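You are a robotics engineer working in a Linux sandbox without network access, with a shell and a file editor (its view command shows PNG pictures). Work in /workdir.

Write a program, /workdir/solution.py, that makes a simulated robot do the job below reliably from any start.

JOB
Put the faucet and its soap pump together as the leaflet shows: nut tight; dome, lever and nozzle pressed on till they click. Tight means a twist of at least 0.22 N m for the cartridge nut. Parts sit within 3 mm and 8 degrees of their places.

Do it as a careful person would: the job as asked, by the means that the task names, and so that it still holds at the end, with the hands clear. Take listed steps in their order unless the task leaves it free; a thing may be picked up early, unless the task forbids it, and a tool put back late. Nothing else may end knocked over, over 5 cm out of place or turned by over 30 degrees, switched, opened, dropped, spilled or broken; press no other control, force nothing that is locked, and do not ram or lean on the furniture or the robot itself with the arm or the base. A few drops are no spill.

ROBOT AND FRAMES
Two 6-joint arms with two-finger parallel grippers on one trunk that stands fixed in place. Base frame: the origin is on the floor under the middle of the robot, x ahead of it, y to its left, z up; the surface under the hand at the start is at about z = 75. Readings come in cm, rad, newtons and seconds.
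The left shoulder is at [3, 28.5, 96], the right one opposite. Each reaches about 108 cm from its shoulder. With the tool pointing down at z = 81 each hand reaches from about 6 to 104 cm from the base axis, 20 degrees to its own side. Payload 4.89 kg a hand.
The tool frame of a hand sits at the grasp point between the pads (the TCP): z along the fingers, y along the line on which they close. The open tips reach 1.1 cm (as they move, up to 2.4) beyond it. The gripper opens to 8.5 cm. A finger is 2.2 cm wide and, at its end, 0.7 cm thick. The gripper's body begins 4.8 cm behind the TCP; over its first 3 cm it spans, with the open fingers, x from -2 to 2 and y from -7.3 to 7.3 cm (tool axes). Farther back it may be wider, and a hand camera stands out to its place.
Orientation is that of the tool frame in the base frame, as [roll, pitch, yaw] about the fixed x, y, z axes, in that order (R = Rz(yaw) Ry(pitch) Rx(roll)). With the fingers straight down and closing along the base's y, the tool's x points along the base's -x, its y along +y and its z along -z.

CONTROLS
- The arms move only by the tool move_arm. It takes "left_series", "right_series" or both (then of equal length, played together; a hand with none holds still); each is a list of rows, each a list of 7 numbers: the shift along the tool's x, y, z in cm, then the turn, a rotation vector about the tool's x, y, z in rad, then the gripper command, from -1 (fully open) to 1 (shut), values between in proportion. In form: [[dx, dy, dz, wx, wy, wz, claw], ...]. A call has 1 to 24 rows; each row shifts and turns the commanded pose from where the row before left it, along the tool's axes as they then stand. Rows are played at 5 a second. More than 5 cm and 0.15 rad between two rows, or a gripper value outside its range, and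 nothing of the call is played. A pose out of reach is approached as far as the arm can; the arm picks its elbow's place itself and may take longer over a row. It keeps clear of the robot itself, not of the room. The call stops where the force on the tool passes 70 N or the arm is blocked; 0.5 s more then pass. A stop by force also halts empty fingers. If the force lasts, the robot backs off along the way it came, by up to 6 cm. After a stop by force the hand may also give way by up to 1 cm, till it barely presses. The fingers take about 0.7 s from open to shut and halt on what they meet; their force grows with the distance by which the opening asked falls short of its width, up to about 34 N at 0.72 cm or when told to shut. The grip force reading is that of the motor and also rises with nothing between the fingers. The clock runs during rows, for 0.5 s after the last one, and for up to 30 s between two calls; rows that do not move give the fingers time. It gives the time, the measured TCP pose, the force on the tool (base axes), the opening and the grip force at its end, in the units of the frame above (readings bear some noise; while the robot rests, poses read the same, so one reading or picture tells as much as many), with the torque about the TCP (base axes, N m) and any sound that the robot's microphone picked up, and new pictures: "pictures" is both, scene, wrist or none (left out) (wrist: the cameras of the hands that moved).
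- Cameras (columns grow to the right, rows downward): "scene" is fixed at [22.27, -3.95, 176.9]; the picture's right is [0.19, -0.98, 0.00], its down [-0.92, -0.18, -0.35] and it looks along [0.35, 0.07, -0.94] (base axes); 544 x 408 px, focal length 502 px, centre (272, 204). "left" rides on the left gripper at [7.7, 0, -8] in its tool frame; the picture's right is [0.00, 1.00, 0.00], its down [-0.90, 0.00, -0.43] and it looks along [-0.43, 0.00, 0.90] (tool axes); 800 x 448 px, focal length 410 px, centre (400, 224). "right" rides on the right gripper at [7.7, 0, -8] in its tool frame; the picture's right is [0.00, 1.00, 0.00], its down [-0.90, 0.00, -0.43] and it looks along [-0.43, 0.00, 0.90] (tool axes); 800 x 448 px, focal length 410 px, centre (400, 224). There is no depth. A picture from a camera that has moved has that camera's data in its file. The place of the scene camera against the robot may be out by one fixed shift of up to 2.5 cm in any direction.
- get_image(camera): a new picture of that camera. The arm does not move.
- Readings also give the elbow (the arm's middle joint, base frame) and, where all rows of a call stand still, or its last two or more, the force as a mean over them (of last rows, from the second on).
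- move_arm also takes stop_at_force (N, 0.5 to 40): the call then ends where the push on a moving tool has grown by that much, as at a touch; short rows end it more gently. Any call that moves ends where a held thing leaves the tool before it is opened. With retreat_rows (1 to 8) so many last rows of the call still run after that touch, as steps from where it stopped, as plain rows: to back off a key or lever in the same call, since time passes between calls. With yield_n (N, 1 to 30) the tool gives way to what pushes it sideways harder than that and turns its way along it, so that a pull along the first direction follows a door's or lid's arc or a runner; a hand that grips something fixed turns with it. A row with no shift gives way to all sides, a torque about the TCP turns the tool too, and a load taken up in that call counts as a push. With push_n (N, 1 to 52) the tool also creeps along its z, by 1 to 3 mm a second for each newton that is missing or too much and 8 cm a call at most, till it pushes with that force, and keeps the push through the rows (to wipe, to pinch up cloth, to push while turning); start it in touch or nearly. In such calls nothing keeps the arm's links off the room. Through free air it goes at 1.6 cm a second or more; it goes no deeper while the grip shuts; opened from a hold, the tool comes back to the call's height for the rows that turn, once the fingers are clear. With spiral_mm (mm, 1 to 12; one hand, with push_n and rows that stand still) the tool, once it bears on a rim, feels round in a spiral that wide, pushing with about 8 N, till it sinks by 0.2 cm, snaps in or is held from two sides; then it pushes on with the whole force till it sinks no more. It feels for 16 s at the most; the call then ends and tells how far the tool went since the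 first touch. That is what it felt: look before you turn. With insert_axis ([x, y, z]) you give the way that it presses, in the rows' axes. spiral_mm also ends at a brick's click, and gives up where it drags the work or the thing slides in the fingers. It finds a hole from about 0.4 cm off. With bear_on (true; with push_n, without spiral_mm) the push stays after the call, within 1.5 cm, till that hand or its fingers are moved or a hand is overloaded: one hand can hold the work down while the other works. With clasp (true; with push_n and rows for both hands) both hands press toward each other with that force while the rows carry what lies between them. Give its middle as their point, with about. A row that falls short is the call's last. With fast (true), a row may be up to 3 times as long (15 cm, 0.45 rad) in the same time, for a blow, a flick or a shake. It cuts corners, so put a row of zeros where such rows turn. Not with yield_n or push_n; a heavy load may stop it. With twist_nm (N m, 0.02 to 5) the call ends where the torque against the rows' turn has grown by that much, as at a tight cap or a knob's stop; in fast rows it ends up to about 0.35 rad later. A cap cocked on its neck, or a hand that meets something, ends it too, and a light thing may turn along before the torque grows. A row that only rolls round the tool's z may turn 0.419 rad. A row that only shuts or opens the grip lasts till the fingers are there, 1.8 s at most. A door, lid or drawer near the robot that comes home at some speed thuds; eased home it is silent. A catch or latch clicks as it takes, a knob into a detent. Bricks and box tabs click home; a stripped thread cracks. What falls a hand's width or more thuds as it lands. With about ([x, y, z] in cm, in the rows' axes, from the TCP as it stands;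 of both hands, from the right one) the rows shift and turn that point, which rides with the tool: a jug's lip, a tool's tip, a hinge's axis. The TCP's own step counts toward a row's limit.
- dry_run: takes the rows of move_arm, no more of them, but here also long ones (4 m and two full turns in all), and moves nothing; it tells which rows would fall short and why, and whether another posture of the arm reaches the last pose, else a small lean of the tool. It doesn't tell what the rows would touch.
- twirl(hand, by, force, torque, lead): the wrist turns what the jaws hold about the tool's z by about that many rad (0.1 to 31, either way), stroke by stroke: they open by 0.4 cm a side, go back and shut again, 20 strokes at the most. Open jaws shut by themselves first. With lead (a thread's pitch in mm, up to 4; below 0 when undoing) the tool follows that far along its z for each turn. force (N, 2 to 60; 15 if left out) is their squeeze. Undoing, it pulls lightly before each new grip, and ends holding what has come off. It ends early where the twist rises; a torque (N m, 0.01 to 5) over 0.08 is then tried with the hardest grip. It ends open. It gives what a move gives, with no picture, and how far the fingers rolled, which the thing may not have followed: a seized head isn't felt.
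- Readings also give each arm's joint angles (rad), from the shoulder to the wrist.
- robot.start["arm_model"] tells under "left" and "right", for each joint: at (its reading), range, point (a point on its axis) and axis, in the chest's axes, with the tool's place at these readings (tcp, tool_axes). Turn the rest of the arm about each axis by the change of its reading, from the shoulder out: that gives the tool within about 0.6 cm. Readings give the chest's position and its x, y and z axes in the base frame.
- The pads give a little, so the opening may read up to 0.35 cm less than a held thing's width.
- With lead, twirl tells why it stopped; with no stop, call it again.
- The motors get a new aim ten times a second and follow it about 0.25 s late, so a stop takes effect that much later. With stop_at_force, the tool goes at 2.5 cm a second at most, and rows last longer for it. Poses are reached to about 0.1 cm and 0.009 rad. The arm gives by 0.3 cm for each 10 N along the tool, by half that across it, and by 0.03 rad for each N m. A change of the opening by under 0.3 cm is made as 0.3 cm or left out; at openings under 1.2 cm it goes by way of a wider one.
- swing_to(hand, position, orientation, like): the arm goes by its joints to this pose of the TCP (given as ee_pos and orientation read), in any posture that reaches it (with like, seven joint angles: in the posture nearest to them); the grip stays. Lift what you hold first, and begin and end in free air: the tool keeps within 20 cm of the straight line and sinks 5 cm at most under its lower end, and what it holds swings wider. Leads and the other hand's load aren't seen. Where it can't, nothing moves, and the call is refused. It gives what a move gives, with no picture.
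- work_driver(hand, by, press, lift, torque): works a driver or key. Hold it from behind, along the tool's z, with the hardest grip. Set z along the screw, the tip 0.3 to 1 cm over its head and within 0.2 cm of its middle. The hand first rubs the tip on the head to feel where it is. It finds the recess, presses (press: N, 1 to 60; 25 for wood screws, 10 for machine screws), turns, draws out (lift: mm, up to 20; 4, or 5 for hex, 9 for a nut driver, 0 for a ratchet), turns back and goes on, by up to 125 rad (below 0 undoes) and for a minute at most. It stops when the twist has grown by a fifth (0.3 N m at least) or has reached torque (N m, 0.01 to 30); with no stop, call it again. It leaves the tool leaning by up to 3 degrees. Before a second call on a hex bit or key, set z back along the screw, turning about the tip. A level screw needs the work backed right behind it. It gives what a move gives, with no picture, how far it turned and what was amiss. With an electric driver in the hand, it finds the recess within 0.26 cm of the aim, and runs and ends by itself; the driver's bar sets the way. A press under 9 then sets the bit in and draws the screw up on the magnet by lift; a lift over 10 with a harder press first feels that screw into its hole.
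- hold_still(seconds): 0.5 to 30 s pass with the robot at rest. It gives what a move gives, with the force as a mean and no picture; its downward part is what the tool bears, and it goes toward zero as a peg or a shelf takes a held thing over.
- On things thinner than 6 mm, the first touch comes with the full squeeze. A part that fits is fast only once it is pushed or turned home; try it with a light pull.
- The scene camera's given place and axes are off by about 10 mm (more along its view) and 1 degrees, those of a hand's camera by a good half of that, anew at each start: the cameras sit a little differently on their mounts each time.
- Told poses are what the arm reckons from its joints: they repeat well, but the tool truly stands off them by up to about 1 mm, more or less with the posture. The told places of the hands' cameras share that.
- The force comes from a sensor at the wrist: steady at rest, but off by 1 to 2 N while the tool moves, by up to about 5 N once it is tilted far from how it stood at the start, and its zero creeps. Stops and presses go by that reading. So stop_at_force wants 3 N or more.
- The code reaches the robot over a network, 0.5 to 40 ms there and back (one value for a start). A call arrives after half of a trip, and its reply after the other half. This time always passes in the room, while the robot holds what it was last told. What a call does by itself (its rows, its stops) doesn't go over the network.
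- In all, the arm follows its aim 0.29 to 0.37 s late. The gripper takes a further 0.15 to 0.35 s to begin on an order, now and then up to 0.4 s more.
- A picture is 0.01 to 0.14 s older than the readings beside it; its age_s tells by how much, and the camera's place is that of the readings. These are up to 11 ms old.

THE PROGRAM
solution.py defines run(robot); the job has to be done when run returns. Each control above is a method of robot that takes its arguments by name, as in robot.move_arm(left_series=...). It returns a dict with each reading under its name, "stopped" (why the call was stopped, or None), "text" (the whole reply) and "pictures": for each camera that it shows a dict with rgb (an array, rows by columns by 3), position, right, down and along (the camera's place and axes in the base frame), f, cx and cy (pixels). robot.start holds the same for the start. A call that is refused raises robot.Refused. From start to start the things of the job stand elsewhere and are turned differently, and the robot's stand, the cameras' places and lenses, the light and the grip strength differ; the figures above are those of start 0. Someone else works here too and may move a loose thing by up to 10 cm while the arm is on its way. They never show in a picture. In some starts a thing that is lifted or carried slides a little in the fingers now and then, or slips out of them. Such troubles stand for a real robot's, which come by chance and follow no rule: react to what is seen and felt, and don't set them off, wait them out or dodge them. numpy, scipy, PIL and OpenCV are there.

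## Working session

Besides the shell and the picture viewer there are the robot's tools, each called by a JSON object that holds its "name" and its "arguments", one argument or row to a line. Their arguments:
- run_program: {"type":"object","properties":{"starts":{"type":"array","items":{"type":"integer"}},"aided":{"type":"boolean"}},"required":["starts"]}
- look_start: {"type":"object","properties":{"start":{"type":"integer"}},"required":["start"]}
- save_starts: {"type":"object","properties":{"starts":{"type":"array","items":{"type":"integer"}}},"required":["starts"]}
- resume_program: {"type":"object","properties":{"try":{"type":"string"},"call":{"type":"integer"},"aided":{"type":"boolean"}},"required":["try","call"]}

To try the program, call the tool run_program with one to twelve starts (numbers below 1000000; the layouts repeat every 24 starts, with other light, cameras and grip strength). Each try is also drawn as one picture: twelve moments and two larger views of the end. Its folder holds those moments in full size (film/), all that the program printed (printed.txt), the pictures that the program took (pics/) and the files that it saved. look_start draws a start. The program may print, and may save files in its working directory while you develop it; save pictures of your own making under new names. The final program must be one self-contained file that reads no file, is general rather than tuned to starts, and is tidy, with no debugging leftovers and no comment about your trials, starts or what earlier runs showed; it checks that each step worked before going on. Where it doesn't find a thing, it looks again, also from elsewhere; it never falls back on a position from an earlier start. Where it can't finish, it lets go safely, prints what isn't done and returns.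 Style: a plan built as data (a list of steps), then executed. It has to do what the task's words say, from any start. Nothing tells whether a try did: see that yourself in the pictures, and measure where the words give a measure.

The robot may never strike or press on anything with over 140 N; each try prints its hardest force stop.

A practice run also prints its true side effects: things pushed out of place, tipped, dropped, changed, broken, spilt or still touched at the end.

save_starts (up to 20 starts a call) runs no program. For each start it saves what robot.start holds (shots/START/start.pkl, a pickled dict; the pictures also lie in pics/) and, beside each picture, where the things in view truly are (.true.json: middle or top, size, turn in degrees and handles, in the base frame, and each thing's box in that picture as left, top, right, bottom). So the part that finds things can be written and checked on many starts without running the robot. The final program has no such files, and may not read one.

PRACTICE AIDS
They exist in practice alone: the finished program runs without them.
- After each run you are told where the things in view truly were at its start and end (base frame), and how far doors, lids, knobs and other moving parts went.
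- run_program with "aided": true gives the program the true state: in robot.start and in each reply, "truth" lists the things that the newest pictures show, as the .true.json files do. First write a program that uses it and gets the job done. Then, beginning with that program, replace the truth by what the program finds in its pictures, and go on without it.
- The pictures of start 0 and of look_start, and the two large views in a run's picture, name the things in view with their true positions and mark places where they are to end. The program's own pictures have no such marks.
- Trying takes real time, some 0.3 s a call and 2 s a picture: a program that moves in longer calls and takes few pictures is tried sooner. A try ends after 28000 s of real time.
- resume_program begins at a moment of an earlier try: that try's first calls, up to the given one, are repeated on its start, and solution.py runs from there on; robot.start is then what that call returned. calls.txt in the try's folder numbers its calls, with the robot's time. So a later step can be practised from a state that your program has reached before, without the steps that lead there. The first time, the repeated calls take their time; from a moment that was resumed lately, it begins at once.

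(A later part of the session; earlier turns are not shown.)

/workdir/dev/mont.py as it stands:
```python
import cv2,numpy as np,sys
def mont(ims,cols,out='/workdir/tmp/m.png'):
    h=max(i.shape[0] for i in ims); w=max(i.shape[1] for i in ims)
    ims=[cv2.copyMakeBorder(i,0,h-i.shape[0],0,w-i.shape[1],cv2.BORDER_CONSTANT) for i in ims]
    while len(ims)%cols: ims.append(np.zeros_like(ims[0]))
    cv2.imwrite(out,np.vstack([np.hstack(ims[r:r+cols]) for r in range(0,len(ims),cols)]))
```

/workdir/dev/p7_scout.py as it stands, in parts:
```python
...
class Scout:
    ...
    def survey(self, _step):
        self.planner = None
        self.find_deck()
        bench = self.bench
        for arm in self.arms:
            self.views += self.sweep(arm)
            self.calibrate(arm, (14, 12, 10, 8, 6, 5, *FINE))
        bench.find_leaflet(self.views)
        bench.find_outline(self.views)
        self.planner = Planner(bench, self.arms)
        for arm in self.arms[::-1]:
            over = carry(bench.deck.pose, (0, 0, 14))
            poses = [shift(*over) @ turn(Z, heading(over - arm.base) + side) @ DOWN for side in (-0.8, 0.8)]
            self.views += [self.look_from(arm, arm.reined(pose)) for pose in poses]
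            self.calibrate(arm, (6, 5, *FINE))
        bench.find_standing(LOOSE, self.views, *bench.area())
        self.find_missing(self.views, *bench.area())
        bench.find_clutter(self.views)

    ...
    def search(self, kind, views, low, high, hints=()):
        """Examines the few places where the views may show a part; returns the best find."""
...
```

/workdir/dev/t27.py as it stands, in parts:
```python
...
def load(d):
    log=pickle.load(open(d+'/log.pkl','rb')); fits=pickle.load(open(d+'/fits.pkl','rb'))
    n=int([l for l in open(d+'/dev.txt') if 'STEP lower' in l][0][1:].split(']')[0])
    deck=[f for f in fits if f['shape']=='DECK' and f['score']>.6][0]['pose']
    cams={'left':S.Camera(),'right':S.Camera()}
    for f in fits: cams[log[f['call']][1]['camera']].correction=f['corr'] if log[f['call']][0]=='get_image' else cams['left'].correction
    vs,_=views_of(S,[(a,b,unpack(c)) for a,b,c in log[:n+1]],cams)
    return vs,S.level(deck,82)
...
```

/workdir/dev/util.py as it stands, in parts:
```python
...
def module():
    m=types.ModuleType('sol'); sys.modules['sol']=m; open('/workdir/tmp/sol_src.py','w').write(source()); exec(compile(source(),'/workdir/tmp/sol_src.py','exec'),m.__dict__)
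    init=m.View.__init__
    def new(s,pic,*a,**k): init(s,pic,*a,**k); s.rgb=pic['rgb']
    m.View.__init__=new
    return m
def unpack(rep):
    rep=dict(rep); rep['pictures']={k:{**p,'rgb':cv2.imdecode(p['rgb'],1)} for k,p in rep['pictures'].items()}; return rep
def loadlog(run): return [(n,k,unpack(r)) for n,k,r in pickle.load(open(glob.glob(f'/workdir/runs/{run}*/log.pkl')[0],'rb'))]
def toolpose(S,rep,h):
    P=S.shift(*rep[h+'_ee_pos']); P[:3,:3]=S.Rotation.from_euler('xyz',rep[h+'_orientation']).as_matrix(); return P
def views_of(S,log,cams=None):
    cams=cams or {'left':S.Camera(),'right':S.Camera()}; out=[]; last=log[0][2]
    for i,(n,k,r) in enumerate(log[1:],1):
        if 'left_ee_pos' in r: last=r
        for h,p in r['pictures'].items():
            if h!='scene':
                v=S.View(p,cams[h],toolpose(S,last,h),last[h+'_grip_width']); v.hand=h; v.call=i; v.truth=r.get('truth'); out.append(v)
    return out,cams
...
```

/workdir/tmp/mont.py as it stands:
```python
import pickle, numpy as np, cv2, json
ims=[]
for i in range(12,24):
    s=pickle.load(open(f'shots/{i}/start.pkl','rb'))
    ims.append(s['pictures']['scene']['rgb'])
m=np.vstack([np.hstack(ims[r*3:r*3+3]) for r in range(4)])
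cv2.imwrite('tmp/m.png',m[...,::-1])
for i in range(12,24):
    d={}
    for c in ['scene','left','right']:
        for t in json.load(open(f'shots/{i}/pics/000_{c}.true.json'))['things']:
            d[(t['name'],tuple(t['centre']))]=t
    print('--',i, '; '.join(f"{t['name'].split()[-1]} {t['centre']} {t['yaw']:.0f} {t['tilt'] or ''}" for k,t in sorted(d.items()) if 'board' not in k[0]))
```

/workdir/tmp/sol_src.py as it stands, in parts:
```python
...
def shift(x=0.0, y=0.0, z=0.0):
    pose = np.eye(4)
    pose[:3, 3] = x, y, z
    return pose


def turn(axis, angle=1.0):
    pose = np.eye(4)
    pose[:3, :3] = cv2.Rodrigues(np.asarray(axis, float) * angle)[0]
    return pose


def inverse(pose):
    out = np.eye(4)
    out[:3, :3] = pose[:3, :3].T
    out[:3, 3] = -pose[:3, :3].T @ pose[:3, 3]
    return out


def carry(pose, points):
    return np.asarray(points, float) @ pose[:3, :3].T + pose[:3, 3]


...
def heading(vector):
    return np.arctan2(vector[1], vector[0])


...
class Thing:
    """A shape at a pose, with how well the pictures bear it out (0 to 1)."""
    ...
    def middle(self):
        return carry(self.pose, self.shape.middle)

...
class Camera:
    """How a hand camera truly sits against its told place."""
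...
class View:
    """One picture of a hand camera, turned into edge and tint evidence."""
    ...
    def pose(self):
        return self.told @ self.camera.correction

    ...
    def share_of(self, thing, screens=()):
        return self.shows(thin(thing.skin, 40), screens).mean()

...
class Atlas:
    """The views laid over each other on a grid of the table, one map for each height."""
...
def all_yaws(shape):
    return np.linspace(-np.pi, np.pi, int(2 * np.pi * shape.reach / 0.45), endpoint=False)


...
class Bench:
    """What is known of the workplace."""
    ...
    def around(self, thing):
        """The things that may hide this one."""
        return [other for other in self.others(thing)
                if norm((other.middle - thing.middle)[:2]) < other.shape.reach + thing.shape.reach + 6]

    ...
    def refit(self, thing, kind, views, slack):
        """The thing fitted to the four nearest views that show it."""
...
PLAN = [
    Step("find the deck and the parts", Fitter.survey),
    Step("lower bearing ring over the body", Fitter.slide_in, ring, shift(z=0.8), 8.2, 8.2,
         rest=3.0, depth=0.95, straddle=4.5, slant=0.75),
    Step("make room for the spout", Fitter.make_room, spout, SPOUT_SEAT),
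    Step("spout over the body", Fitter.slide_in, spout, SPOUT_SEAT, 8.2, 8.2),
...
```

```bash
cd /workdir && grep -E "STEP|TROUBLE|EXAMINE|HIDDEN|swing" runs/043_start11/dev.txt | cut -c1-120; cd dev; python3 - <<'E'
from util import *
log=pickle.load(open('/workdir/runs/043_start11/log.pkl','rb'))
prev=None
for i,(n,k,r) in enumerate(log):
    for t in r.get('truth') or []:
        if t['name']=='plinth leaflet':
            c=(tuple(t['centre']),t['yaw'])
            if c!=prev: print(i,c,t['size']); prev=c
E
```

```text
[0] STEP survey and hide 0
[56] TROUBLE the part slipped out of the fingers
[69] EXAMINE bearing ring at [62.87 14.19 75.46] -> 0.78 [62.86 14.18 75.44] lean 1.0 cpu 2
[134] EXAMINE lever at [ 73.39 -31.48  76.98] -> 0.68 [ 73.49 -31.4   76.94] lean 0.0 cpu 3
[159] EXAMINE nozzle at [44.5  -2.43 76.18] -> 0.56 [44.5  -2.43 76.16] lean 0.0 cpu 11
[171] HIDDEN nozzle 3 6 0.0
[171] STEP lower bearing ring over the body 444
[189] STEP make room for the spout 0
[189] STEP spout over the body 0
[195] TROUBLE the spout or something near it lies differently than it seemed
[207] EXAMINE nozzle at [68.05 35.71 78.35] -> 0.24 [68.25 35.78 77.93] lean 67.0 cpu 11
[214] EXAMINE nozzle at [56.    5.88 83.23] -> 0.27 [54.72  1.54 83.12] lean 5.0 cpu 10
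[221] EXAMINE nozzle at [56.41 21.2  76.2 ] -> 0.39 [56.01 21.15 77.47] lean 178.0 cpu 8
[238] STEP upper bearing ring over the body 0
[261] EXAMINE bearing ring at [56.4   3.38 88.9 ] -> 0.77 [56.5   3.41 88.7 ] lean 0.0 cpu 1
[261] STEP cartridge into the body, key in the slot 0
[271] TROUBLE the part slipped out of the fingers
[283] EXAMINE cartridge at [46.78 -6.03 78.18] -> 0.73 [46.75 -5.97 78.21] lean 0.0 cpu 14
[290] EXAMINE nozzle at [32.28 -2.88 75.66] -> 0.17 [32.44 -6.48 76.  ] lean 152.0 cpu 9
[297] EXAMINE nozzle at [ 57.57 -24.46  79.55] -> 0.26 [ 58.83 -27.47  76.82] lean 46.0 cpu 9
[304] EXAMINE nozzle at [54.27 -2.04 82.88] -> 0.28 [58.07 -0.75 85.33] lean 84.0 cpu 10
[323] STEP cartridge nut screwed tight 0
[355] STEP dome pressed on 0
[376] STEP lever pressed on 0
[396] STEP soap pump into its flange 0
[415] STEP nozzle pressed on 0
[454] EXAMINE nozzle at [ 75.23 -52.59  75.79] -> 0.4 [ 75.62 -53.81  76.51] lean 82.0 cpu 9
[461] EXAMINE nozzle at [ 81.7  -49.48  76.18] -> 0.34 [ 78.74 -52.48  76.17] lean 81.0 cpu 9
[470] EXAMINE nozzle at [54.59  1.43 82.91] -> 0.3 [55.07 -2.38 82.92] lean 3.0 cpu 12
[492] EXAMINE nozzle at [58.33 -7.05 82.96] -> 0.28 [55.89 -6.17 84.09] lean 51.0 cpu 15
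[499] EXAMINE nozzle at [59.54  3.78 83.08] -> 0.3 [54.59  1.11 84.68] lean 36.0 cpu 12
[506] EXAMINE nozzle at [52.72  2.68 83.  ] -> 0.3 [52.47  2.11 85.42] lean 86.0 cpu 14
[545] EXAMINE nozzle at [ 81.13 -49.18  75.92] -> 0.4 [ 78.76 -52.61  76.47] lean 79.0 cpu 9
[554] EXAMINE nozzle at [74.63  8.58 76.01] -> 0.31 [75.81 11.34 78.27] lean 75.0 cpu 9
[561] EXAMINE nozzle at [74.49 18.84 75.9 ] -> 0.31 [75.22 18.6  76.95] lean 115.0 cpu 8
[564] TROUBLE the nozzle is not where it was
[574] EXAMINE nozzle at [ 78.2  -55.63  76.28] -> 0.35 [ 78.74 -52.48  76.47] lean 79.0 cpu 8
[581] EXAMINE nozzle at [ 81.4  -48.9   75.81] -> 0.38 [ 78.78 -52.6   76.48] lean 80.0 cpu 9
[588] EXAMINE nozzle at [ 96.41 -44.47  76.17] -> 0.32 [ 97.06 -39.48  77.87] lean 100.0 cpu 8
[626] EXAMINE nozzle at [74.34 19.16 76.31] -> 0.33 [75.13 18.93 76.33] lean 41.0 cpu 8
[633] EXAMINE nozzle at [58.85  4.83 83.01] -> 0.29 [54.47  1.08 84.69] lean 46.0 cpu 10
[640] EXAMINE nozzle at [ 91.84 -45.93  76.21] -> 0.27 [ 88.35 -47.92  75.86] lean 93.0 cpu 9
[664] EXAMINE nozzle at [55.79 -8.58 85.56] -> 0.3 [55.51 -4.95 84.74] lean 139.0 cpu 10
[671] EXAMINE nozzle at [59.76  3.47 83.22] -> 0.32 [54.61  1.78 85.45] lean 91.0 cpu 11
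[678] EXAMINE nozzle at [54.32  1.91 82.85] -> 0.29 [53.42  0.37 82.97] lean 92.0 cpu 11
[717] EXAMINE nozzle at [54.55 -2.35 82.99] -> 0.25 [54.49 -8.4  85.8 ] lean 0.0 cpu 15
[724] EXAMINE nozzle at [58.11 -6.67 83.38] -> 0.23 [54.41 -6.66 85.83] lean 0.0 cpu 12
[731] EXAMINE nozzle at [74.13  8.67 76.08] -> 0.3 [74.9   6.31 77.05] lean 105.0 cpu 10
[753] EXAMINE nozzle at [58.37 -7.11 82.94] -> 0.26 [56.34 -5.43 84.07] lean 54.0 cpu 10
[760] EXAMINE nozzle at [59.78  3.49 83.25] -> 0.28 [54.62  1.03 84.62] lean 42.0 cpu 11
[767] EXAMINE nozzle at [53.91 -1.07 82.98] -> 0.3 [53.21  2.24 84.85] lean 70.0 cpu 14
[767] TROUBLE the nozzle was not found
15 ((83.9, -70.5, 88.3), -90.0) [42.0, 19.3, 26.5]
458 ((85.6, -69.8, 88.3), -95.0) [42.0, 19.3, 26.5]
582 ((86.8, -69.4, 88.3), -98.0) [42.0, 19.3, 26.5]
587 ((89.7, -67.8, 88.3), -112.0) [42.0, 19.3, 26.5]
```

View /workdir/runs/043_start11/film.png

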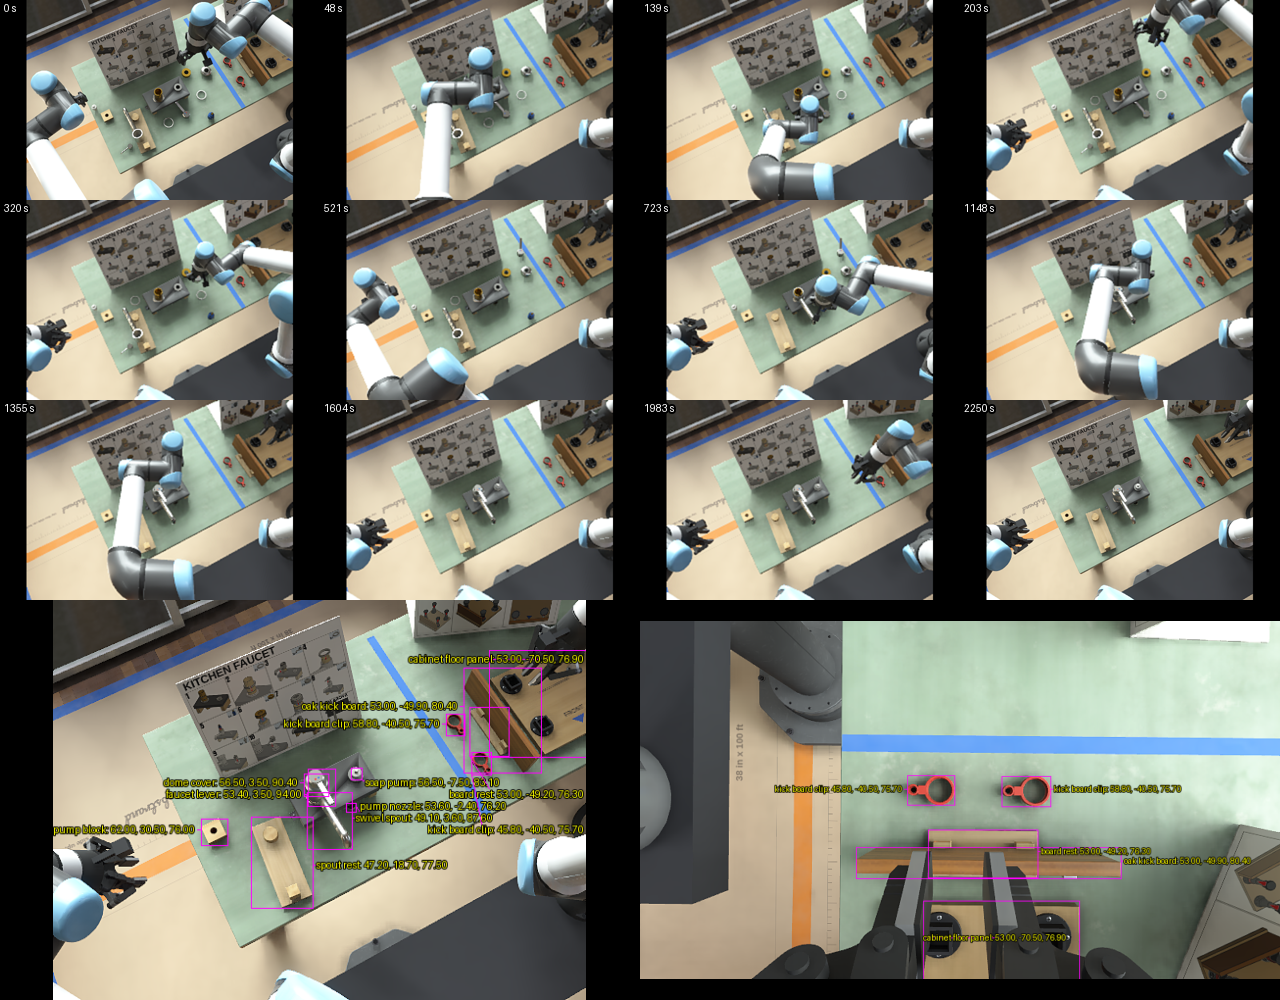

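```bash
cd /workdir/dev && python3 - <<'E'
from util import *
seen={}
for f in sorted(glob.glob('/workdir/runs/009_start*/log.pkl'))[:24]+sorted(glob.glob('/workdir/runs/04[23]_start*/log.pkl')):
    log=pickle.load(open(f,'rb')); first={}
    for n,k,r in log:
        for t in r.get('truth') or []: first.setdefault(t['name'],t)
    if 'oak kick board' not in first: continue
    ref=np.array(first['oak kick board']['centre']); sg=1 if ref[1]<0 else -1
    for n,t in first.items():
        if n in('bearing ring','swivel spout','faucet cartridge','soap pump','cartridge nut','dome cover','faucet lever','pump nozzle','spout rest','pump block','faucet leaflet','kick board clip'): continue
        d=(np.array(t['centre'])-ref)*[-sg,-sg,1]+[3.5,53.4,ref[2]-82]
        seen.setdefault(n,[]).append((*d.round(1),t['yaw']*sg,*t['size']))
for n,v in seen.items(): v=np.array(v); print(n,len(v),'min',v.min(0),'max',v.max(0))
E
cat > t36.py <<'E'
from util import *
S=module()
for s in map(int,sys.argv[1:]):
  kind,dk,truth,fitted={5:(S.nozzle,(61.5,8.5),(58.6,2.2,114),9),11:(S.nozzle,(56.5,3.5),(53.6,-2.4,122),9),21:(S.lever,(66.5,-6.5),(62.6,-13,-119),7)}[s]
  log=pickle.load(open(f'/workdir/runs/043_start{s}/log.pkl','rb')); fits=pickle.load(open(f'/workdir/runs/043_start{s}/fits.pkl','rb'))
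  cams={}
  for f in fits:
    h=list(log[f['call']][2]['pictures'])[0]; cams[h]=S.Camera(f['corr'])
  ex=[int(l[1:l.index(']')]) for l in open(f'/workdir/runs/043_start{s}/dev.txt') if 'EXAMINE' in l]
  deck=S.shift(*dk,82)@S.turn(S.Z,np.pi); b=S.Bench(S.Thing(S.DECK,deck)); b.outline=(np.array([-35,-30]),np.array([30,60]))
  b.fitted=[S.Thing(st.kind.shape,deck@st.seat) for st in S.PLAN[1:fitted+1] if st.mouth]
  vs=[]
  for i in range(ex[-4]+1,ex[-3]):
    if log[i][2]['pictures']:
        r=unpack(log[i][2]); h=list(r['pictures'])[0]; last=log[i-1][2]; v=S.View(r['pictures'][h],cams[h],toolpose(S,last,h),last[h+'_grip_width']); v.call=i; vs.append(v)
  vs=vs[:6]
  t=S.Thing(kind.shape,S.shift(*truth[:2],75)@S.turn(S.Z,np.radians(truth[2]-90))@S.shift(*-kind.shape.middle[:2]))
  print(s,[(v.call,float(round(v.share_of(t,b.around(t)),2)),S.carry(S.inverse(deck),v.eye).round().tolist()) for v in vs])
  r=b.refit(t,kind,vs,kind.slack); print(' true',t.middle,'refit',r.score,r.middle)
  spot=S.carry(deck,(0,4,-7)); atlas=S.Atlas(vs,spot-9,spot+9,b.fixed); pl=atlas.search(kind.shape,kind.rests,S.all_yaws(kind.shape),5,b.bears)
  print(' standing',[(float(round(b.refit(p,kind,vs,kind.slack).score,2)),p.middle.round(1).tolist(),round(np.degrees(S.heading(p.pose[:3,0])))) for p in pl])
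E
python3 t36.py 5 21 & python3 t36.py 11; wait
```

```text
oak kick board 22 min [   3.5   53.4   -1.6 -180.    29.     3.     9.2] max [ 3.5 53.4 -1.6 -0.  29.   3.   9.2]
board rest 22 min [   3.5   52.7   -5.7 -180.    15.     6.4    2.6] max [  3.5  52.7  -5.7 180.   15.    6.4   2.6]
plinth leaflet 22 min [-27.4  74.    6.3 -90.   42.   19.3  26.5] max [-27.4  74.    6.3 -90.   42.   19.3  26.5]
cabinet floor panel 14 min [  3.5  74.   -5.1 -90.   29.   26.    3.8] max [  3.5  74.   -5.1 -90.   29.   26.    3.8]
11 [(734, 0.0, [-14.0, 1.0, 21.0]), (737, 0.12, [3.0, 2.0, 31.0]), (740, 0.0, [-0.0, 16.0, 17.0]), (742, 0.78, [29.0, -9.0, 14.0]), (744, 0.82, [31.0, 4.0, 14.0]), (746, 0.78, [20.0, 14.0, 8.0])]
 true [53.6 -2.4 76.2] refit 0.4177925436348597 [53.57 -2.46 76.17]
 standing [(0.44, [53.5, -2.6, 76.2], 25), (0.25, [53.2, -5.3, 76.2], -46), (0.17, [51.7, -3.5, 76.2], 32), (0.0, [58.3, -9.5, 76.2], -116), (0.1, [54.7, 1.3, 76.2], 81)]
5 [(471, 0.0, [-15.0, -0.0, 21.0]), (474, 0.12, [3.0, 1.0, 31.0]), (476, 0.3, [7.0, 15.0, 17.0]), (478, 0.78, [29.0, -10.0, 13.0]), (480, 0.85, [32.0, 3.0, 13.0]), (482, 0.8, [21.0, 13.0, 8.0])]
 true [58.6  2.2 76.2] refit 0.4328845629304222 [58.56  2.31 76.15]
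 standing [(0.43, [58.5, 2.4, 76.2], 25), (0.22, [58.2, -0.3, 76.2], -46), (0.24, [56.4, 3.6, 76.2], 95), (0.1, [57.9, -2.4, 76.2], -81), (0.0, [65.4, -0.9, 76.2], 109)]
21 [(463, 0.02, [-15.0, 1.0, 20.0]), (465, 0.22, [8.0, -1.0, 30.0]), (467, 0.25, [8.0, 14.0, 16.0]), (469, 0.8, [28.0, -9.0, 13.0]), (471, 0.82, [31.0, 4.0, 13.0]), (473, 0.8, [20.0, 14.0, 7.0])]
 true [ 62.6  -13.    76.95] refit 0.6274148798263768 [ 62.7  -13.03  76.88]
 standing [(0.63, [62.6, -13.2, 76.9], 151), (0.16, [63.2, -9.3, 76.9], 83), (0.14, [61.7, -8.7, 76.9], 88), (0.0, [67.7, -18.3, 76.9], -117), (0.0, [69.8, -5.7, 76.9], 63)]
```

```bash
cd /workdir && ls dev && wc -l dev/p*.py && cat build.sh && cat dev/p7_scout.py
```

```text
ba.py
bak035
collect.py
drops.py
e40.py
e41.py
ed.py
final_035.py
good_021.py
good_031.py
good_033.py
lib0.py
m1.py
m2.py
m3.py
m4.py
meas.py
mont.py
names.py
old
p1_geom.py
p2_models.py
p3_vision.py
p4_arm.py
p5_bench.py
p6_planner.py
p7_scout.py
p8_fitter.py
p9_plan.py
raw.py
rec.py
replay.py
sc.py
sheet.py
show.py
slips.py
stub.py
summ.py
t1.py
t10.py
t11.py
t12.py
t13.py
t14.py
t15.py
t16.py
t17.py
t18.py
t19.py
t2.py
t20.py
t21.py
t22.py
t23.py
t24.py
t25.py
t26.py
t27.py
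t28.py
t29.py
t3.py
t30.py
t31.py
t32.py
t33.py
t34.py
t35.py
t36.py
t4.py
t5.py
t6.py
t7.py
t8.py
t9.py
tri.py
util.py
x_flip.py
x_hide.py
x_resume.py
   242 dev/p1_geom.py
   138 dev/p2_models.py
   314 dev/p3_vision.py
   219 dev/p4_arm.py
   212 dev/p5_bench.py
   284 dev/p6_planner.py
   169 dev/p7_scout.py
   452 dev/p8_fitter.py
    51 dev/p9_plan.py
  2081 total
#!/bin/sh
# dev build: ./build.sh ; final build: ./build.sh final
cd /workdir; if [ "$1" = final ]; then cat dev/p[0-9]_*.py > solution.py; else cat dev/p[0-9]_*.py dev/rec.py > solution.py; fi; python -m py_compile solution.py


# -------------------------------------------------------------------------------- looking around

LIKELY, CERTAIN = 0.45, 0.58
SWING_HEIGHT = TABLE + 36


class Scout:
    """Moves the hands about and finds out where things are."""

    def __init__(self, robot):
        self.arms = [Arm(robot, "right"), Arm(robot, "left")]
        self.bench = self.planner = None
        self.views = []

    def arm_for(self, spot):
        return self.arms[int(spot[1] > 0)]

    def travel(self, arm, goal):
        if arm.turned_over and not arm.turns_over_for(goal):
            arm.follow(arm.reined(arm.at_height(SWING_HEIGHT)))
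            arm.swing(arm.home)
        elif arm.turns_over_for(goal) and not arm.turned_over:
            self.park(arm)
            arm.swing(arm.reined(shift(z=SWING_HEIGHT - goal[2, 3]) @ goal))
        if self.planner:
            step = 1.4 if arm.load else 3.5
            arm.follow(*self.planner.route(arm, goal, step), step=step)
        else:
            arm.follow(arm.at_height(max(106, arm.height)), goal)

    def park(self, arm):
        if not arm.is_at(arm.home, 1):
            self.travel(arm, arm.home)

    def move(self, arm, goal):
        self.park(self.arms[arm is self.arms[0]])
        self.travel(arm, goal)

    def look_from(self, arm, pose):
        self.move(arm, pose)
        return arm.look()

    def look_down(self, arm, spot):
        """Looks from high above the spot, or from as near to it as the arm reaches."""
        return self.look_from(arm, arm.reined(camera_above((*spot[:2], TABLE), 43, arm.side * np.pi / 2)))

    def sweep(self, arm):
        """Looks at the deck from three sides, and down on this arm's half of the bench."""
        deck, views = self.bench.deck.pose, []
        middle = carry(deck, (0, 4, 0))
        for side in (-1.1, 0, 1.1):
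            poses = (camera_above(middle, 33 / np.cos(slant), heading(middle - arm.base) + side * share, slant)
                     for share, slant in ((1, 0.445), (0.8, 0.55), (0.6, 0.65), (0.4, 0.75)))
            views += [self.look_from(arm, pose) for pose in itertools.islice(filter(arm.reaches, poses), 1)]
        spots = sorted((carry(deck, (x, y, 0)) for x in (-12, 12) for y in (-22, -2, 18, 38)),
                       key=lambda spot: arm.side * round(spot[1], -1))
        return views + [self.look_down(arm, spot) for spot in spots[4:]]

    def close_views(self, spot):
        """Looks at the spot from above and from the sides, with the hand that comes closest."""
        def viewpoints(arm):
            ahead, across_deck, found = spot - arm.base, self.bench.deck.pose[:3, 0], []
            sights = [(ahead, -1.6, 0.5), (ahead, 0, 0.1), (ahead, 1.6, 0.5)]
            if self.bench.shelters(spot):
                sights += [(across_deck * (across_deck @ ahead), side, 1.0) for side in (-0.45, 0, 0.45)]
            for way, side, slant in sights:
                poses = (arm.reined(camera_above(spot, distance, heading(way) + share * side, slant))
                         for distance in (27, 32, 38) for share in (1, 0.6, 1.4))
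                found += itertools.islice((pose for pose in poses if self.planner.is_free(arm, pose)), 1)
            return found

        options = {arm: viewpoints(arm) for arm in sorted(self.arms, key=lambda arm: norm(arm.pose[:3, 3] - spot))}
        arm = max(options, key=lambda arm: round(sum(20 / norm(pose[:3, 3] - spot) for pose in options[arm])))
        return [self.look_from(arm, pose) for pose in options[arm]] or [self.look_down(arm, spot)]

    def find_deck(self):
        for spot in ((66, -3), (60, -28), (60, 25), (82, -3), (45, -3)):
            view = self.look_down(self.arm_for(spot), spot)
            atlas = Atlas([view], np.subtract(spot, (28, 22)), np.add(spot, (28, 22)))
            deck = best_of(fit(place, [view], [1, 1, 1, 0.02, 0.02, 0.1], (6, 5, *FINE[:4]))
                           for place in atlas.search(DECK, [shift(z=DECK_TOP)], all_yaws(DECK), 3))
            if deck.score > 0.52:
                self.bench, self.views = Bench(Thing(DECK, level(deck.pose, DECK_TOP))), [view]
                return
        raise Trouble("the deck was not found")

    def calibrate(self, arm, widths):
        """Finds the deck's place and the camera's true seat on the hand together."""
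        deck = self.bench.deck
        views = [view for view in self.views if view.camera is arm.camera and view.holds(view.project(deck.middle), 60)]
        deck = fit(deck, views, [1, 1, 0.03, 0.002, 0.002, 0.1], widths, camera=arm.camera)
        if deck.score < 0.5:
            arm.camera = Camera()
            raise Trouble(f"the {arm.name} camera could not be calibrated")
        self.bench.deck = Thing(DECK, level(deck.pose, DECK_TOP))

    def survey(self, _step):
        self.planner = None
        self.find_deck()
        bench = self.bench
        for arm in self.arms:
            self.views += self.sweep(arm)
            self.calibrate(arm, (14, 12, 10, 8, 6, 5, *FINE))
        bench.find_leaflet(self.views)
        bench.find_outline(self.views)
        self.planner = Planner(bench, self.arms)
        for arm in self.arms[::-1]:
            over = carry(bench.deck.pose, (0, 0, 14))
            poses = [shift(*over) @ turn(Z, heading(over - arm.base) + side) @ DOWN for side in (-0.8, 0.8)]
            self.views += [self.look_from(arm, arm.reined(pose)) for pose in poses]
            self.calibrate(arm, (6, 5, *FINE))
        bench.find_standing(LOOSE, self.views, *bench.area())
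        self.find_missing(self.views, *bench.area())
        bench.find_clutter(self.views)

    def examine(self, kind, spot, hints=()):
        """The likeliest pose of a part near the spot, seen from close by; hints are poses to try as well."""
        bench, views = self.bench, self.close_views(spot)
        hinted = [bench.refit(Thing(kind.shape, pose), kind, views, kind.slack) for pose in hints
                  if norm((carry(pose, kind.shape.middle) - spot)[:2]) < 6]
        found = [Thing(kind.shape, shift(*spot)), *hinted]
        for leaning in (False, True):
            if best_of(found).score < (CERTAIN if leaning else 0.7):
                found += bench.find_fallen(kind, views, spot - 5, spot + 5, leaning)
        return max(found, key=lambda thing: thing.score + 0.08 * (thing in hinted))

    def search(self, kind, views, low, high, hints=()):
        """Examines the few places where the views may show a part; returns the best find."""
        bench = self.bench
        places = bench.find_fallen(kind, views, low, high)
        places += [bench.refit(Thing(kind.shape, pose), kind, views, kind.slack) for pose in hints]
        best = Thing(kind.shape, np.eye(4))
        for _ in range(3):
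            if places and best.score < CERTAIN:
                spot = best_of(places).middle
                best = best_of([best, self.examine(kind, spot, hints)])
                places = [place for place in places if norm((place.middle - spot)[:2]) > 4]
        return best

    def find_missing(self, views, low, high, hints=None, enough=LIKELY):
        """Looks for all that is unaccounted for; hints holds, by kind, poses to try as well."""
        bench = self.bench
        bench.find_standing([kind for kind in bench.missing() if not kind.grips], views, low, high)
        for kind in bench.missing():
            if kind.grips:
                thing = self.search(kind, views, low, high, (hints or {}).get(kind, ()))
                if thing.score > enough and not overlaps(thing, bench.of_kind(kind)):
                    bench.loose[thing] = kind

    def look_around(self, spot, hints):
        """Takes stock again of what lies near the spot."""
        views = [self.look_down(self.arm_for(spot), spot + offset) for offset in (-9 * X, 9 * X)]
        for known in self.bench.fitted_as(spout):
            seen = self.bench.swivelled(known, views)
            if seen.score > LIKELY:
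                self.bench.update(known, seen)
        self.bench.forget_vanished(views)
        self.find_missing(views, spot - 20, spot + 20, hints)

    def look_everywhere(self, hints, enough):
        """Searches the whole bench, and then under the deck."""
        views = [view for arm in self.arms for view in self.sweep(arm)]
        self.bench.forget_vanished(views)
        self.find_missing(views, *self.bench.area(), hints, enough)
        if self.bench.missing():
            under = carry(self.bench.deck.pose, (0, 4, TABLE - DECK_TOP))
            self.find_missing(self.close_views(under), under - 9, under + 9, enough=enough)
```

```bash
cd /workdir && cat dev/p5_bench.py
```

```text
# --------------------------------------------------------------------------------------- bench

SEEN = 0.36
FINE = (4, 3, 2, 1.5, 1, 1)
LOOSELY = (0.6, 0.6, 0.4, 0.15, 0.15, 0.2)


def level(pose, height):
    """The pose stood upright at a height."""
    return shift(*pose[:2, 3], height) @ turn(Z, heading(pose[:3, 0]))


def best_of(things):
    return max(things, key=lambda thing: thing.score, default=None)


def turned_to_key(thing, views, screens):
    """A cartridge turned about its axis to where the views show its white key."""
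    key = np.array([(1.68, y, z) for y in (-0.1, 0.1) for z in np.linspace(1.1, 2.8, 5)])
    body = Thing(Shape(thing.shape.solids[:1]), thing.pose)
    yaws, scores = np.arange(-36, 36) * np.pi / 36, []
    for yaw in yaws:
        points, beyond = (carry(thing.pose @ turn(Z, yaw), key + out * X) for out in (0, 0.6))
        white = []
        for view in views:
            seen = points[view.shows(points, (body, *screens)) & view.shows(beyond, screens)]
            on_body = body.hides(1.3 * seen - 0.3 * view.eye, view.eye)
            white += list(np.maximum(view.tint_at(seen, PLAIN) - 1.5 * view.tint_at(seen, BENCH) * ~on_body, 0))
        scores.append((sum(white) + 0.6 + 0.4 * np.exp(-(yaw / 0.15) ** 2)) / (len(white) + 3))
    yaw = yaws[np.argmax(ndimage.gaussian_filter1d(scores, 1.0, mode="wrap"))]
    return Thing(thing.shape, thing.pose @ turn(Z, yaw))


class Bench:
    """What is known of the workplace."""

    def __init__(self, deck):
        self.deck = deck
        self.leaflet = None
        self.loose = {}         # thing: kind
        self.fitted = []
        self.outline = None     # the bench's corners in the deck's frame
        self.clutter = cKDTree(np.zeros((1, 3)))

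    @property
    def fixed(self):
        stand = [Thing(LEAFLET_STAND, self.leaflet.pose)] if self.leaflet else []
        return [self.deck, Thing(DECK_UNDERSIDE, self.deck.pose), *stand, *self.fitted]

    def others(self, thing=None):
        return [other for other in (*self.fixed, *self.loose) if other is not thing]

    def around(self, thing):
        """The things that may hide this one."""
        return [other for other in self.others(thing)
                if norm((other.middle - thing.middle)[:2]) < other.shape.reach + thing.shape.reach + 6]

    def area(self, xs=(-36, 34), ys=(-42, 56)):
        corners = carry(self.deck.pose, [(x, y, 0) for x in xs for y in ys])
        return corners.min(0), corners.max(0)

    def find_leaflet(self, views):
        atlas = Atlas(views, *self.area((-36, -8), (-25, 25)), [self.deck], rim=23)
        yaws = heading(self.deck.pose[:3, 0]) + np.arange(-0.3, 0.31, 0.02)
        found = best_of(fit(Thing(LEAFLET, foot.pose), views, [1, 3, 0.01, 0.001, 0.001, 0.05], (10, 8, 6, 4, 3, 2),
                            [self.deck]) for foot in atlas.search(LEAFLET_FOOT, [shift(z=TABLE)], yaws, 5))
        self.leaflet = found if found.score > 0.25 else None

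    def refit(self, thing, kind, views, slack):
        """The thing fitted to the four nearest views that show it."""
        screens = self.around(thing)
        shares = {view: view.share_of(thing, screens) for view in views}
        near = sorted((view for view in views if shares[view] > 0.3),
                      key=lambda view: norm(view.eye - thing.middle) / shares[view])[:4]
        if not near:
            return Thing(thing.shape, thing.pose)
        if kind is cartridge:
            thing = turned_to_key(fit(thing, near, slack, FINE[:3], screens), views, screens)
        widths = FINE if min(norm(view.eye - thing.middle) for view in near) > 34 else (7, 6, 5, *FINE)
        return self.judged(fit(thing, near, slack, widths, screens), near, screens)

    def judged(self, thing, views, screens):
        """The thing scored without the edges that the assembly would show anyway."""
        assembly = [self.deck, *self.fitted]
        if thing.score > 0.3 and gap(thin(thing.skin, 150), assembly, 1) < 1:
            thing.score = support(thing, views, screens, assembly)
        return thing

    def swivelled(self, known, views):
        """A fitted part, turned about its axis to where the views show it."""
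        starts = [Thing(known.shape, known.pose @ turn(Z, spin)) for spin in np.arange(-10, 11) * 0.13]
        slack, screens = (0.05, 0.05, 0.05, 0.005, 0.005, 0.2), self.around(known)
        found = [fit(start, views, slack, (7, 6, 5, *FINE), screens, known.pose) for start in starts
                 if any(view.share_of(start) > 0.6 for view in views)]
        return best_of([Thing(known.shape, known.pose), *found])

    def missing(self):
        kinds = list(LOOSE)
        for shape in (thing.shape for thing in (*self.loose, *self.fitted)):
            kinds.remove(next(kind for kind in kinds if kind.shape is shape))
        return kinds

    def find_standing(self, kinds, views, low, high):
        """Searches the views for things of these kinds that lie as they were laid out."""
        atlas = Atlas(views, low, high, self.fixed)
        for kind in kinds:
            places = atlas.search(kind.shape, kind.rests, all_yaws(kind.shape) if kind.keyed else [0], 5, self.bears)
            found = best_of(self.refit(place, kind, views, kind.slack) for place in places)
            if found and found.score > SEEN and self.bears(found):
                self.loose[found] = kind

    def find_fallen(self, kind, views, low, high, leaning=False):
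        """The likely poses of a part that may lie any way up, on the bench or on something else."""
        atlas = Atlas(views, low, high, self.fixed)
        heights = (TABLE, DECK_TOP) if leaning else (TABLE, TABLE + 1.2, DECK_TOP)
        rests = [*kind.rests, *(kind.shape.lying(down, z) for down in ways_to_lie(kind, leaning) for z in heights)]
        places = atlas.search(kind.shape, rests, all_yaws(kind.shape), 16, self.bears)
        return list(filter(self.bears, (self.refit(place, kind, views, LOOSELY) for place in places)))

    def bears(self, thing):
        """Whether the thing could lie so: over the bench, on it or on something, and not inside anything."""
        skin = thing.skin
        bottom, underside = skin[:, 2].min(), thin(skin[skin[:, 2] < thing.middle[2] + 0.1], 150)
        touches = bottom < TABLE + 0.5 or gap(underside, [self.deck, *self.fitted, *self.loose], 1) < 0.5
        return (self.inset(thing.middle) > -3 and touches and bottom > TABLE - 0.6
                and not overlaps(thing, self.others()))

    def inset(self, points):
        """How far the points lie inside the bench's edges."""
        local, (low, high) = carry(inverse(self.deck.pose), points)[..., :2], self.outline
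        return np.minimum(local - low, high - local).min(-1)

    def shelters(self, spot):
        """Whether the spot lies under the deck."""
        x, y, z = carry(inverse(self.deck.pose), spot)
        return abs(x) < 6.5 and -6.5 < y < 15 and z < -2.5

    def fitted_as(self, kind):
        return [thing for thing in self.fitted if thing.shape is kind.shape]

    def of_kind(self, kind):
        return [thing for thing in self.loose if self.loose[thing] is kind]

    def supposing(self, gone, *fitted):
        """The bench as it would be without one thing and with more fitted ones."""
        bench = copy.copy(self)
        bench.loose = {thing: kind for thing, kind in self.loose.items() if thing is not gone}
        bench.fitted = [thing for thing in (*self.fitted, *fitted) if thing is not gone]
        return bench

    def update(self, old, new):
        if old in self.loose:
            self.loose[new] = self.loose.pop(old)
        else:
            self.fitted[self.fitted.index(old)] = new

    def forget(self, thing):
        self.loose.pop(thing, None)

    def forget_vanished(self, views):
        """Drops the loose things whose places the views show without them; returns whether there were any."""
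        gone = []
        for thing, kind in self.loose.items():
            screens = self.around(thing)
            clear = [view for view in views if view.share_of(thing, screens) > 0.6
                     and (view.eye - thing.middle)[2] > 0.65 * norm(view.eye - thing.middle)]
            if clear and fit(thing, clear, 0.3 * np.array(kind.slack), FINE[:3], screens).score < 0.2:
                gone.append(thing)
        for thing in gone:
            self.forget(thing)
        return bool(gone)

    def bareness(self, points, views, screens):
        """For each point, the best sign that bare bench shows behind it; below 0 where no view reaches."""
        bare = np.full(len(points), -1.0)
        for view in views:
            seen = view.holds(view.project(points))
            pixels = np.rint(view.project(points[seen])).astype(int)
            seen[seen] = view.open_area(screens, TABLE)[pixels[:, 1], pixels[:, 0]] > 0
            sign = np.maximum(view.tint_at(points[seen], BENCH), view.tint_at(points[seen], BLUE))
            bare[seen] = np.maximum(bare[seen], sign)
        return bare

    def ground(self):
        low, high = self.area()
        return np.mgrid[low[0]:high[0]:0.5, low[1]:high[1]:0.5, TABLE:TABLE + 0.1][..., 0].transpose(1, 2, 0)

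    def find_outline(self, views):
        """The rectangle round the fixed things and what most views show as bare bench."""
        atlas = Atlas(views, *self.area(), self.fixed, rim=0)
        bare = atlas.level(0)[BINS + BENCH] > 0.75 * 255
        patches, _ = ndimage.label(ndimage.binary_opening(bare, iterations=5))
        cells = np.argwhere((patches > 0) & (np.bincount(patches.ravel())[patches] > 1100))
        points = np.c_[atlas.origin + CELL * (cells - atlas.rim), np.full(len(cells), TABLE)]
        points = carry(inverse(self.deck.pose), np.vstack([points, *(thing.skin for thing in self.fixed)]))
        self.outline = points[:, :2].min(0), points[:, :2].max(0)

    def find_clutter(self, views):
        """Carves out what stands on the bench besides the known things."""
        grid = self.ground().reshape(-1, 3)
        bare = self.bareness(grid, views, self.others())
        grid = grid[(bare >= 0) & (bare < 0.4)]
        known = cKDTree(np.vstack([thing.skin[:, :2] for thing in self.others()]))
        column = grid[(self.inset(grid) > 1) & (known.query(grid[:, :2])[0] > 1.2)]
        layers = [np.zeros((1, 3))]
        while len(column) and column[0, 2] < TABLE + 12:
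            column = column + 0.75 * Z
            column = column[self.bareness(column, views, []) < 0.4]
            layers.append(column)
        self.clutter = cKDTree(np.vstack(layers))
```

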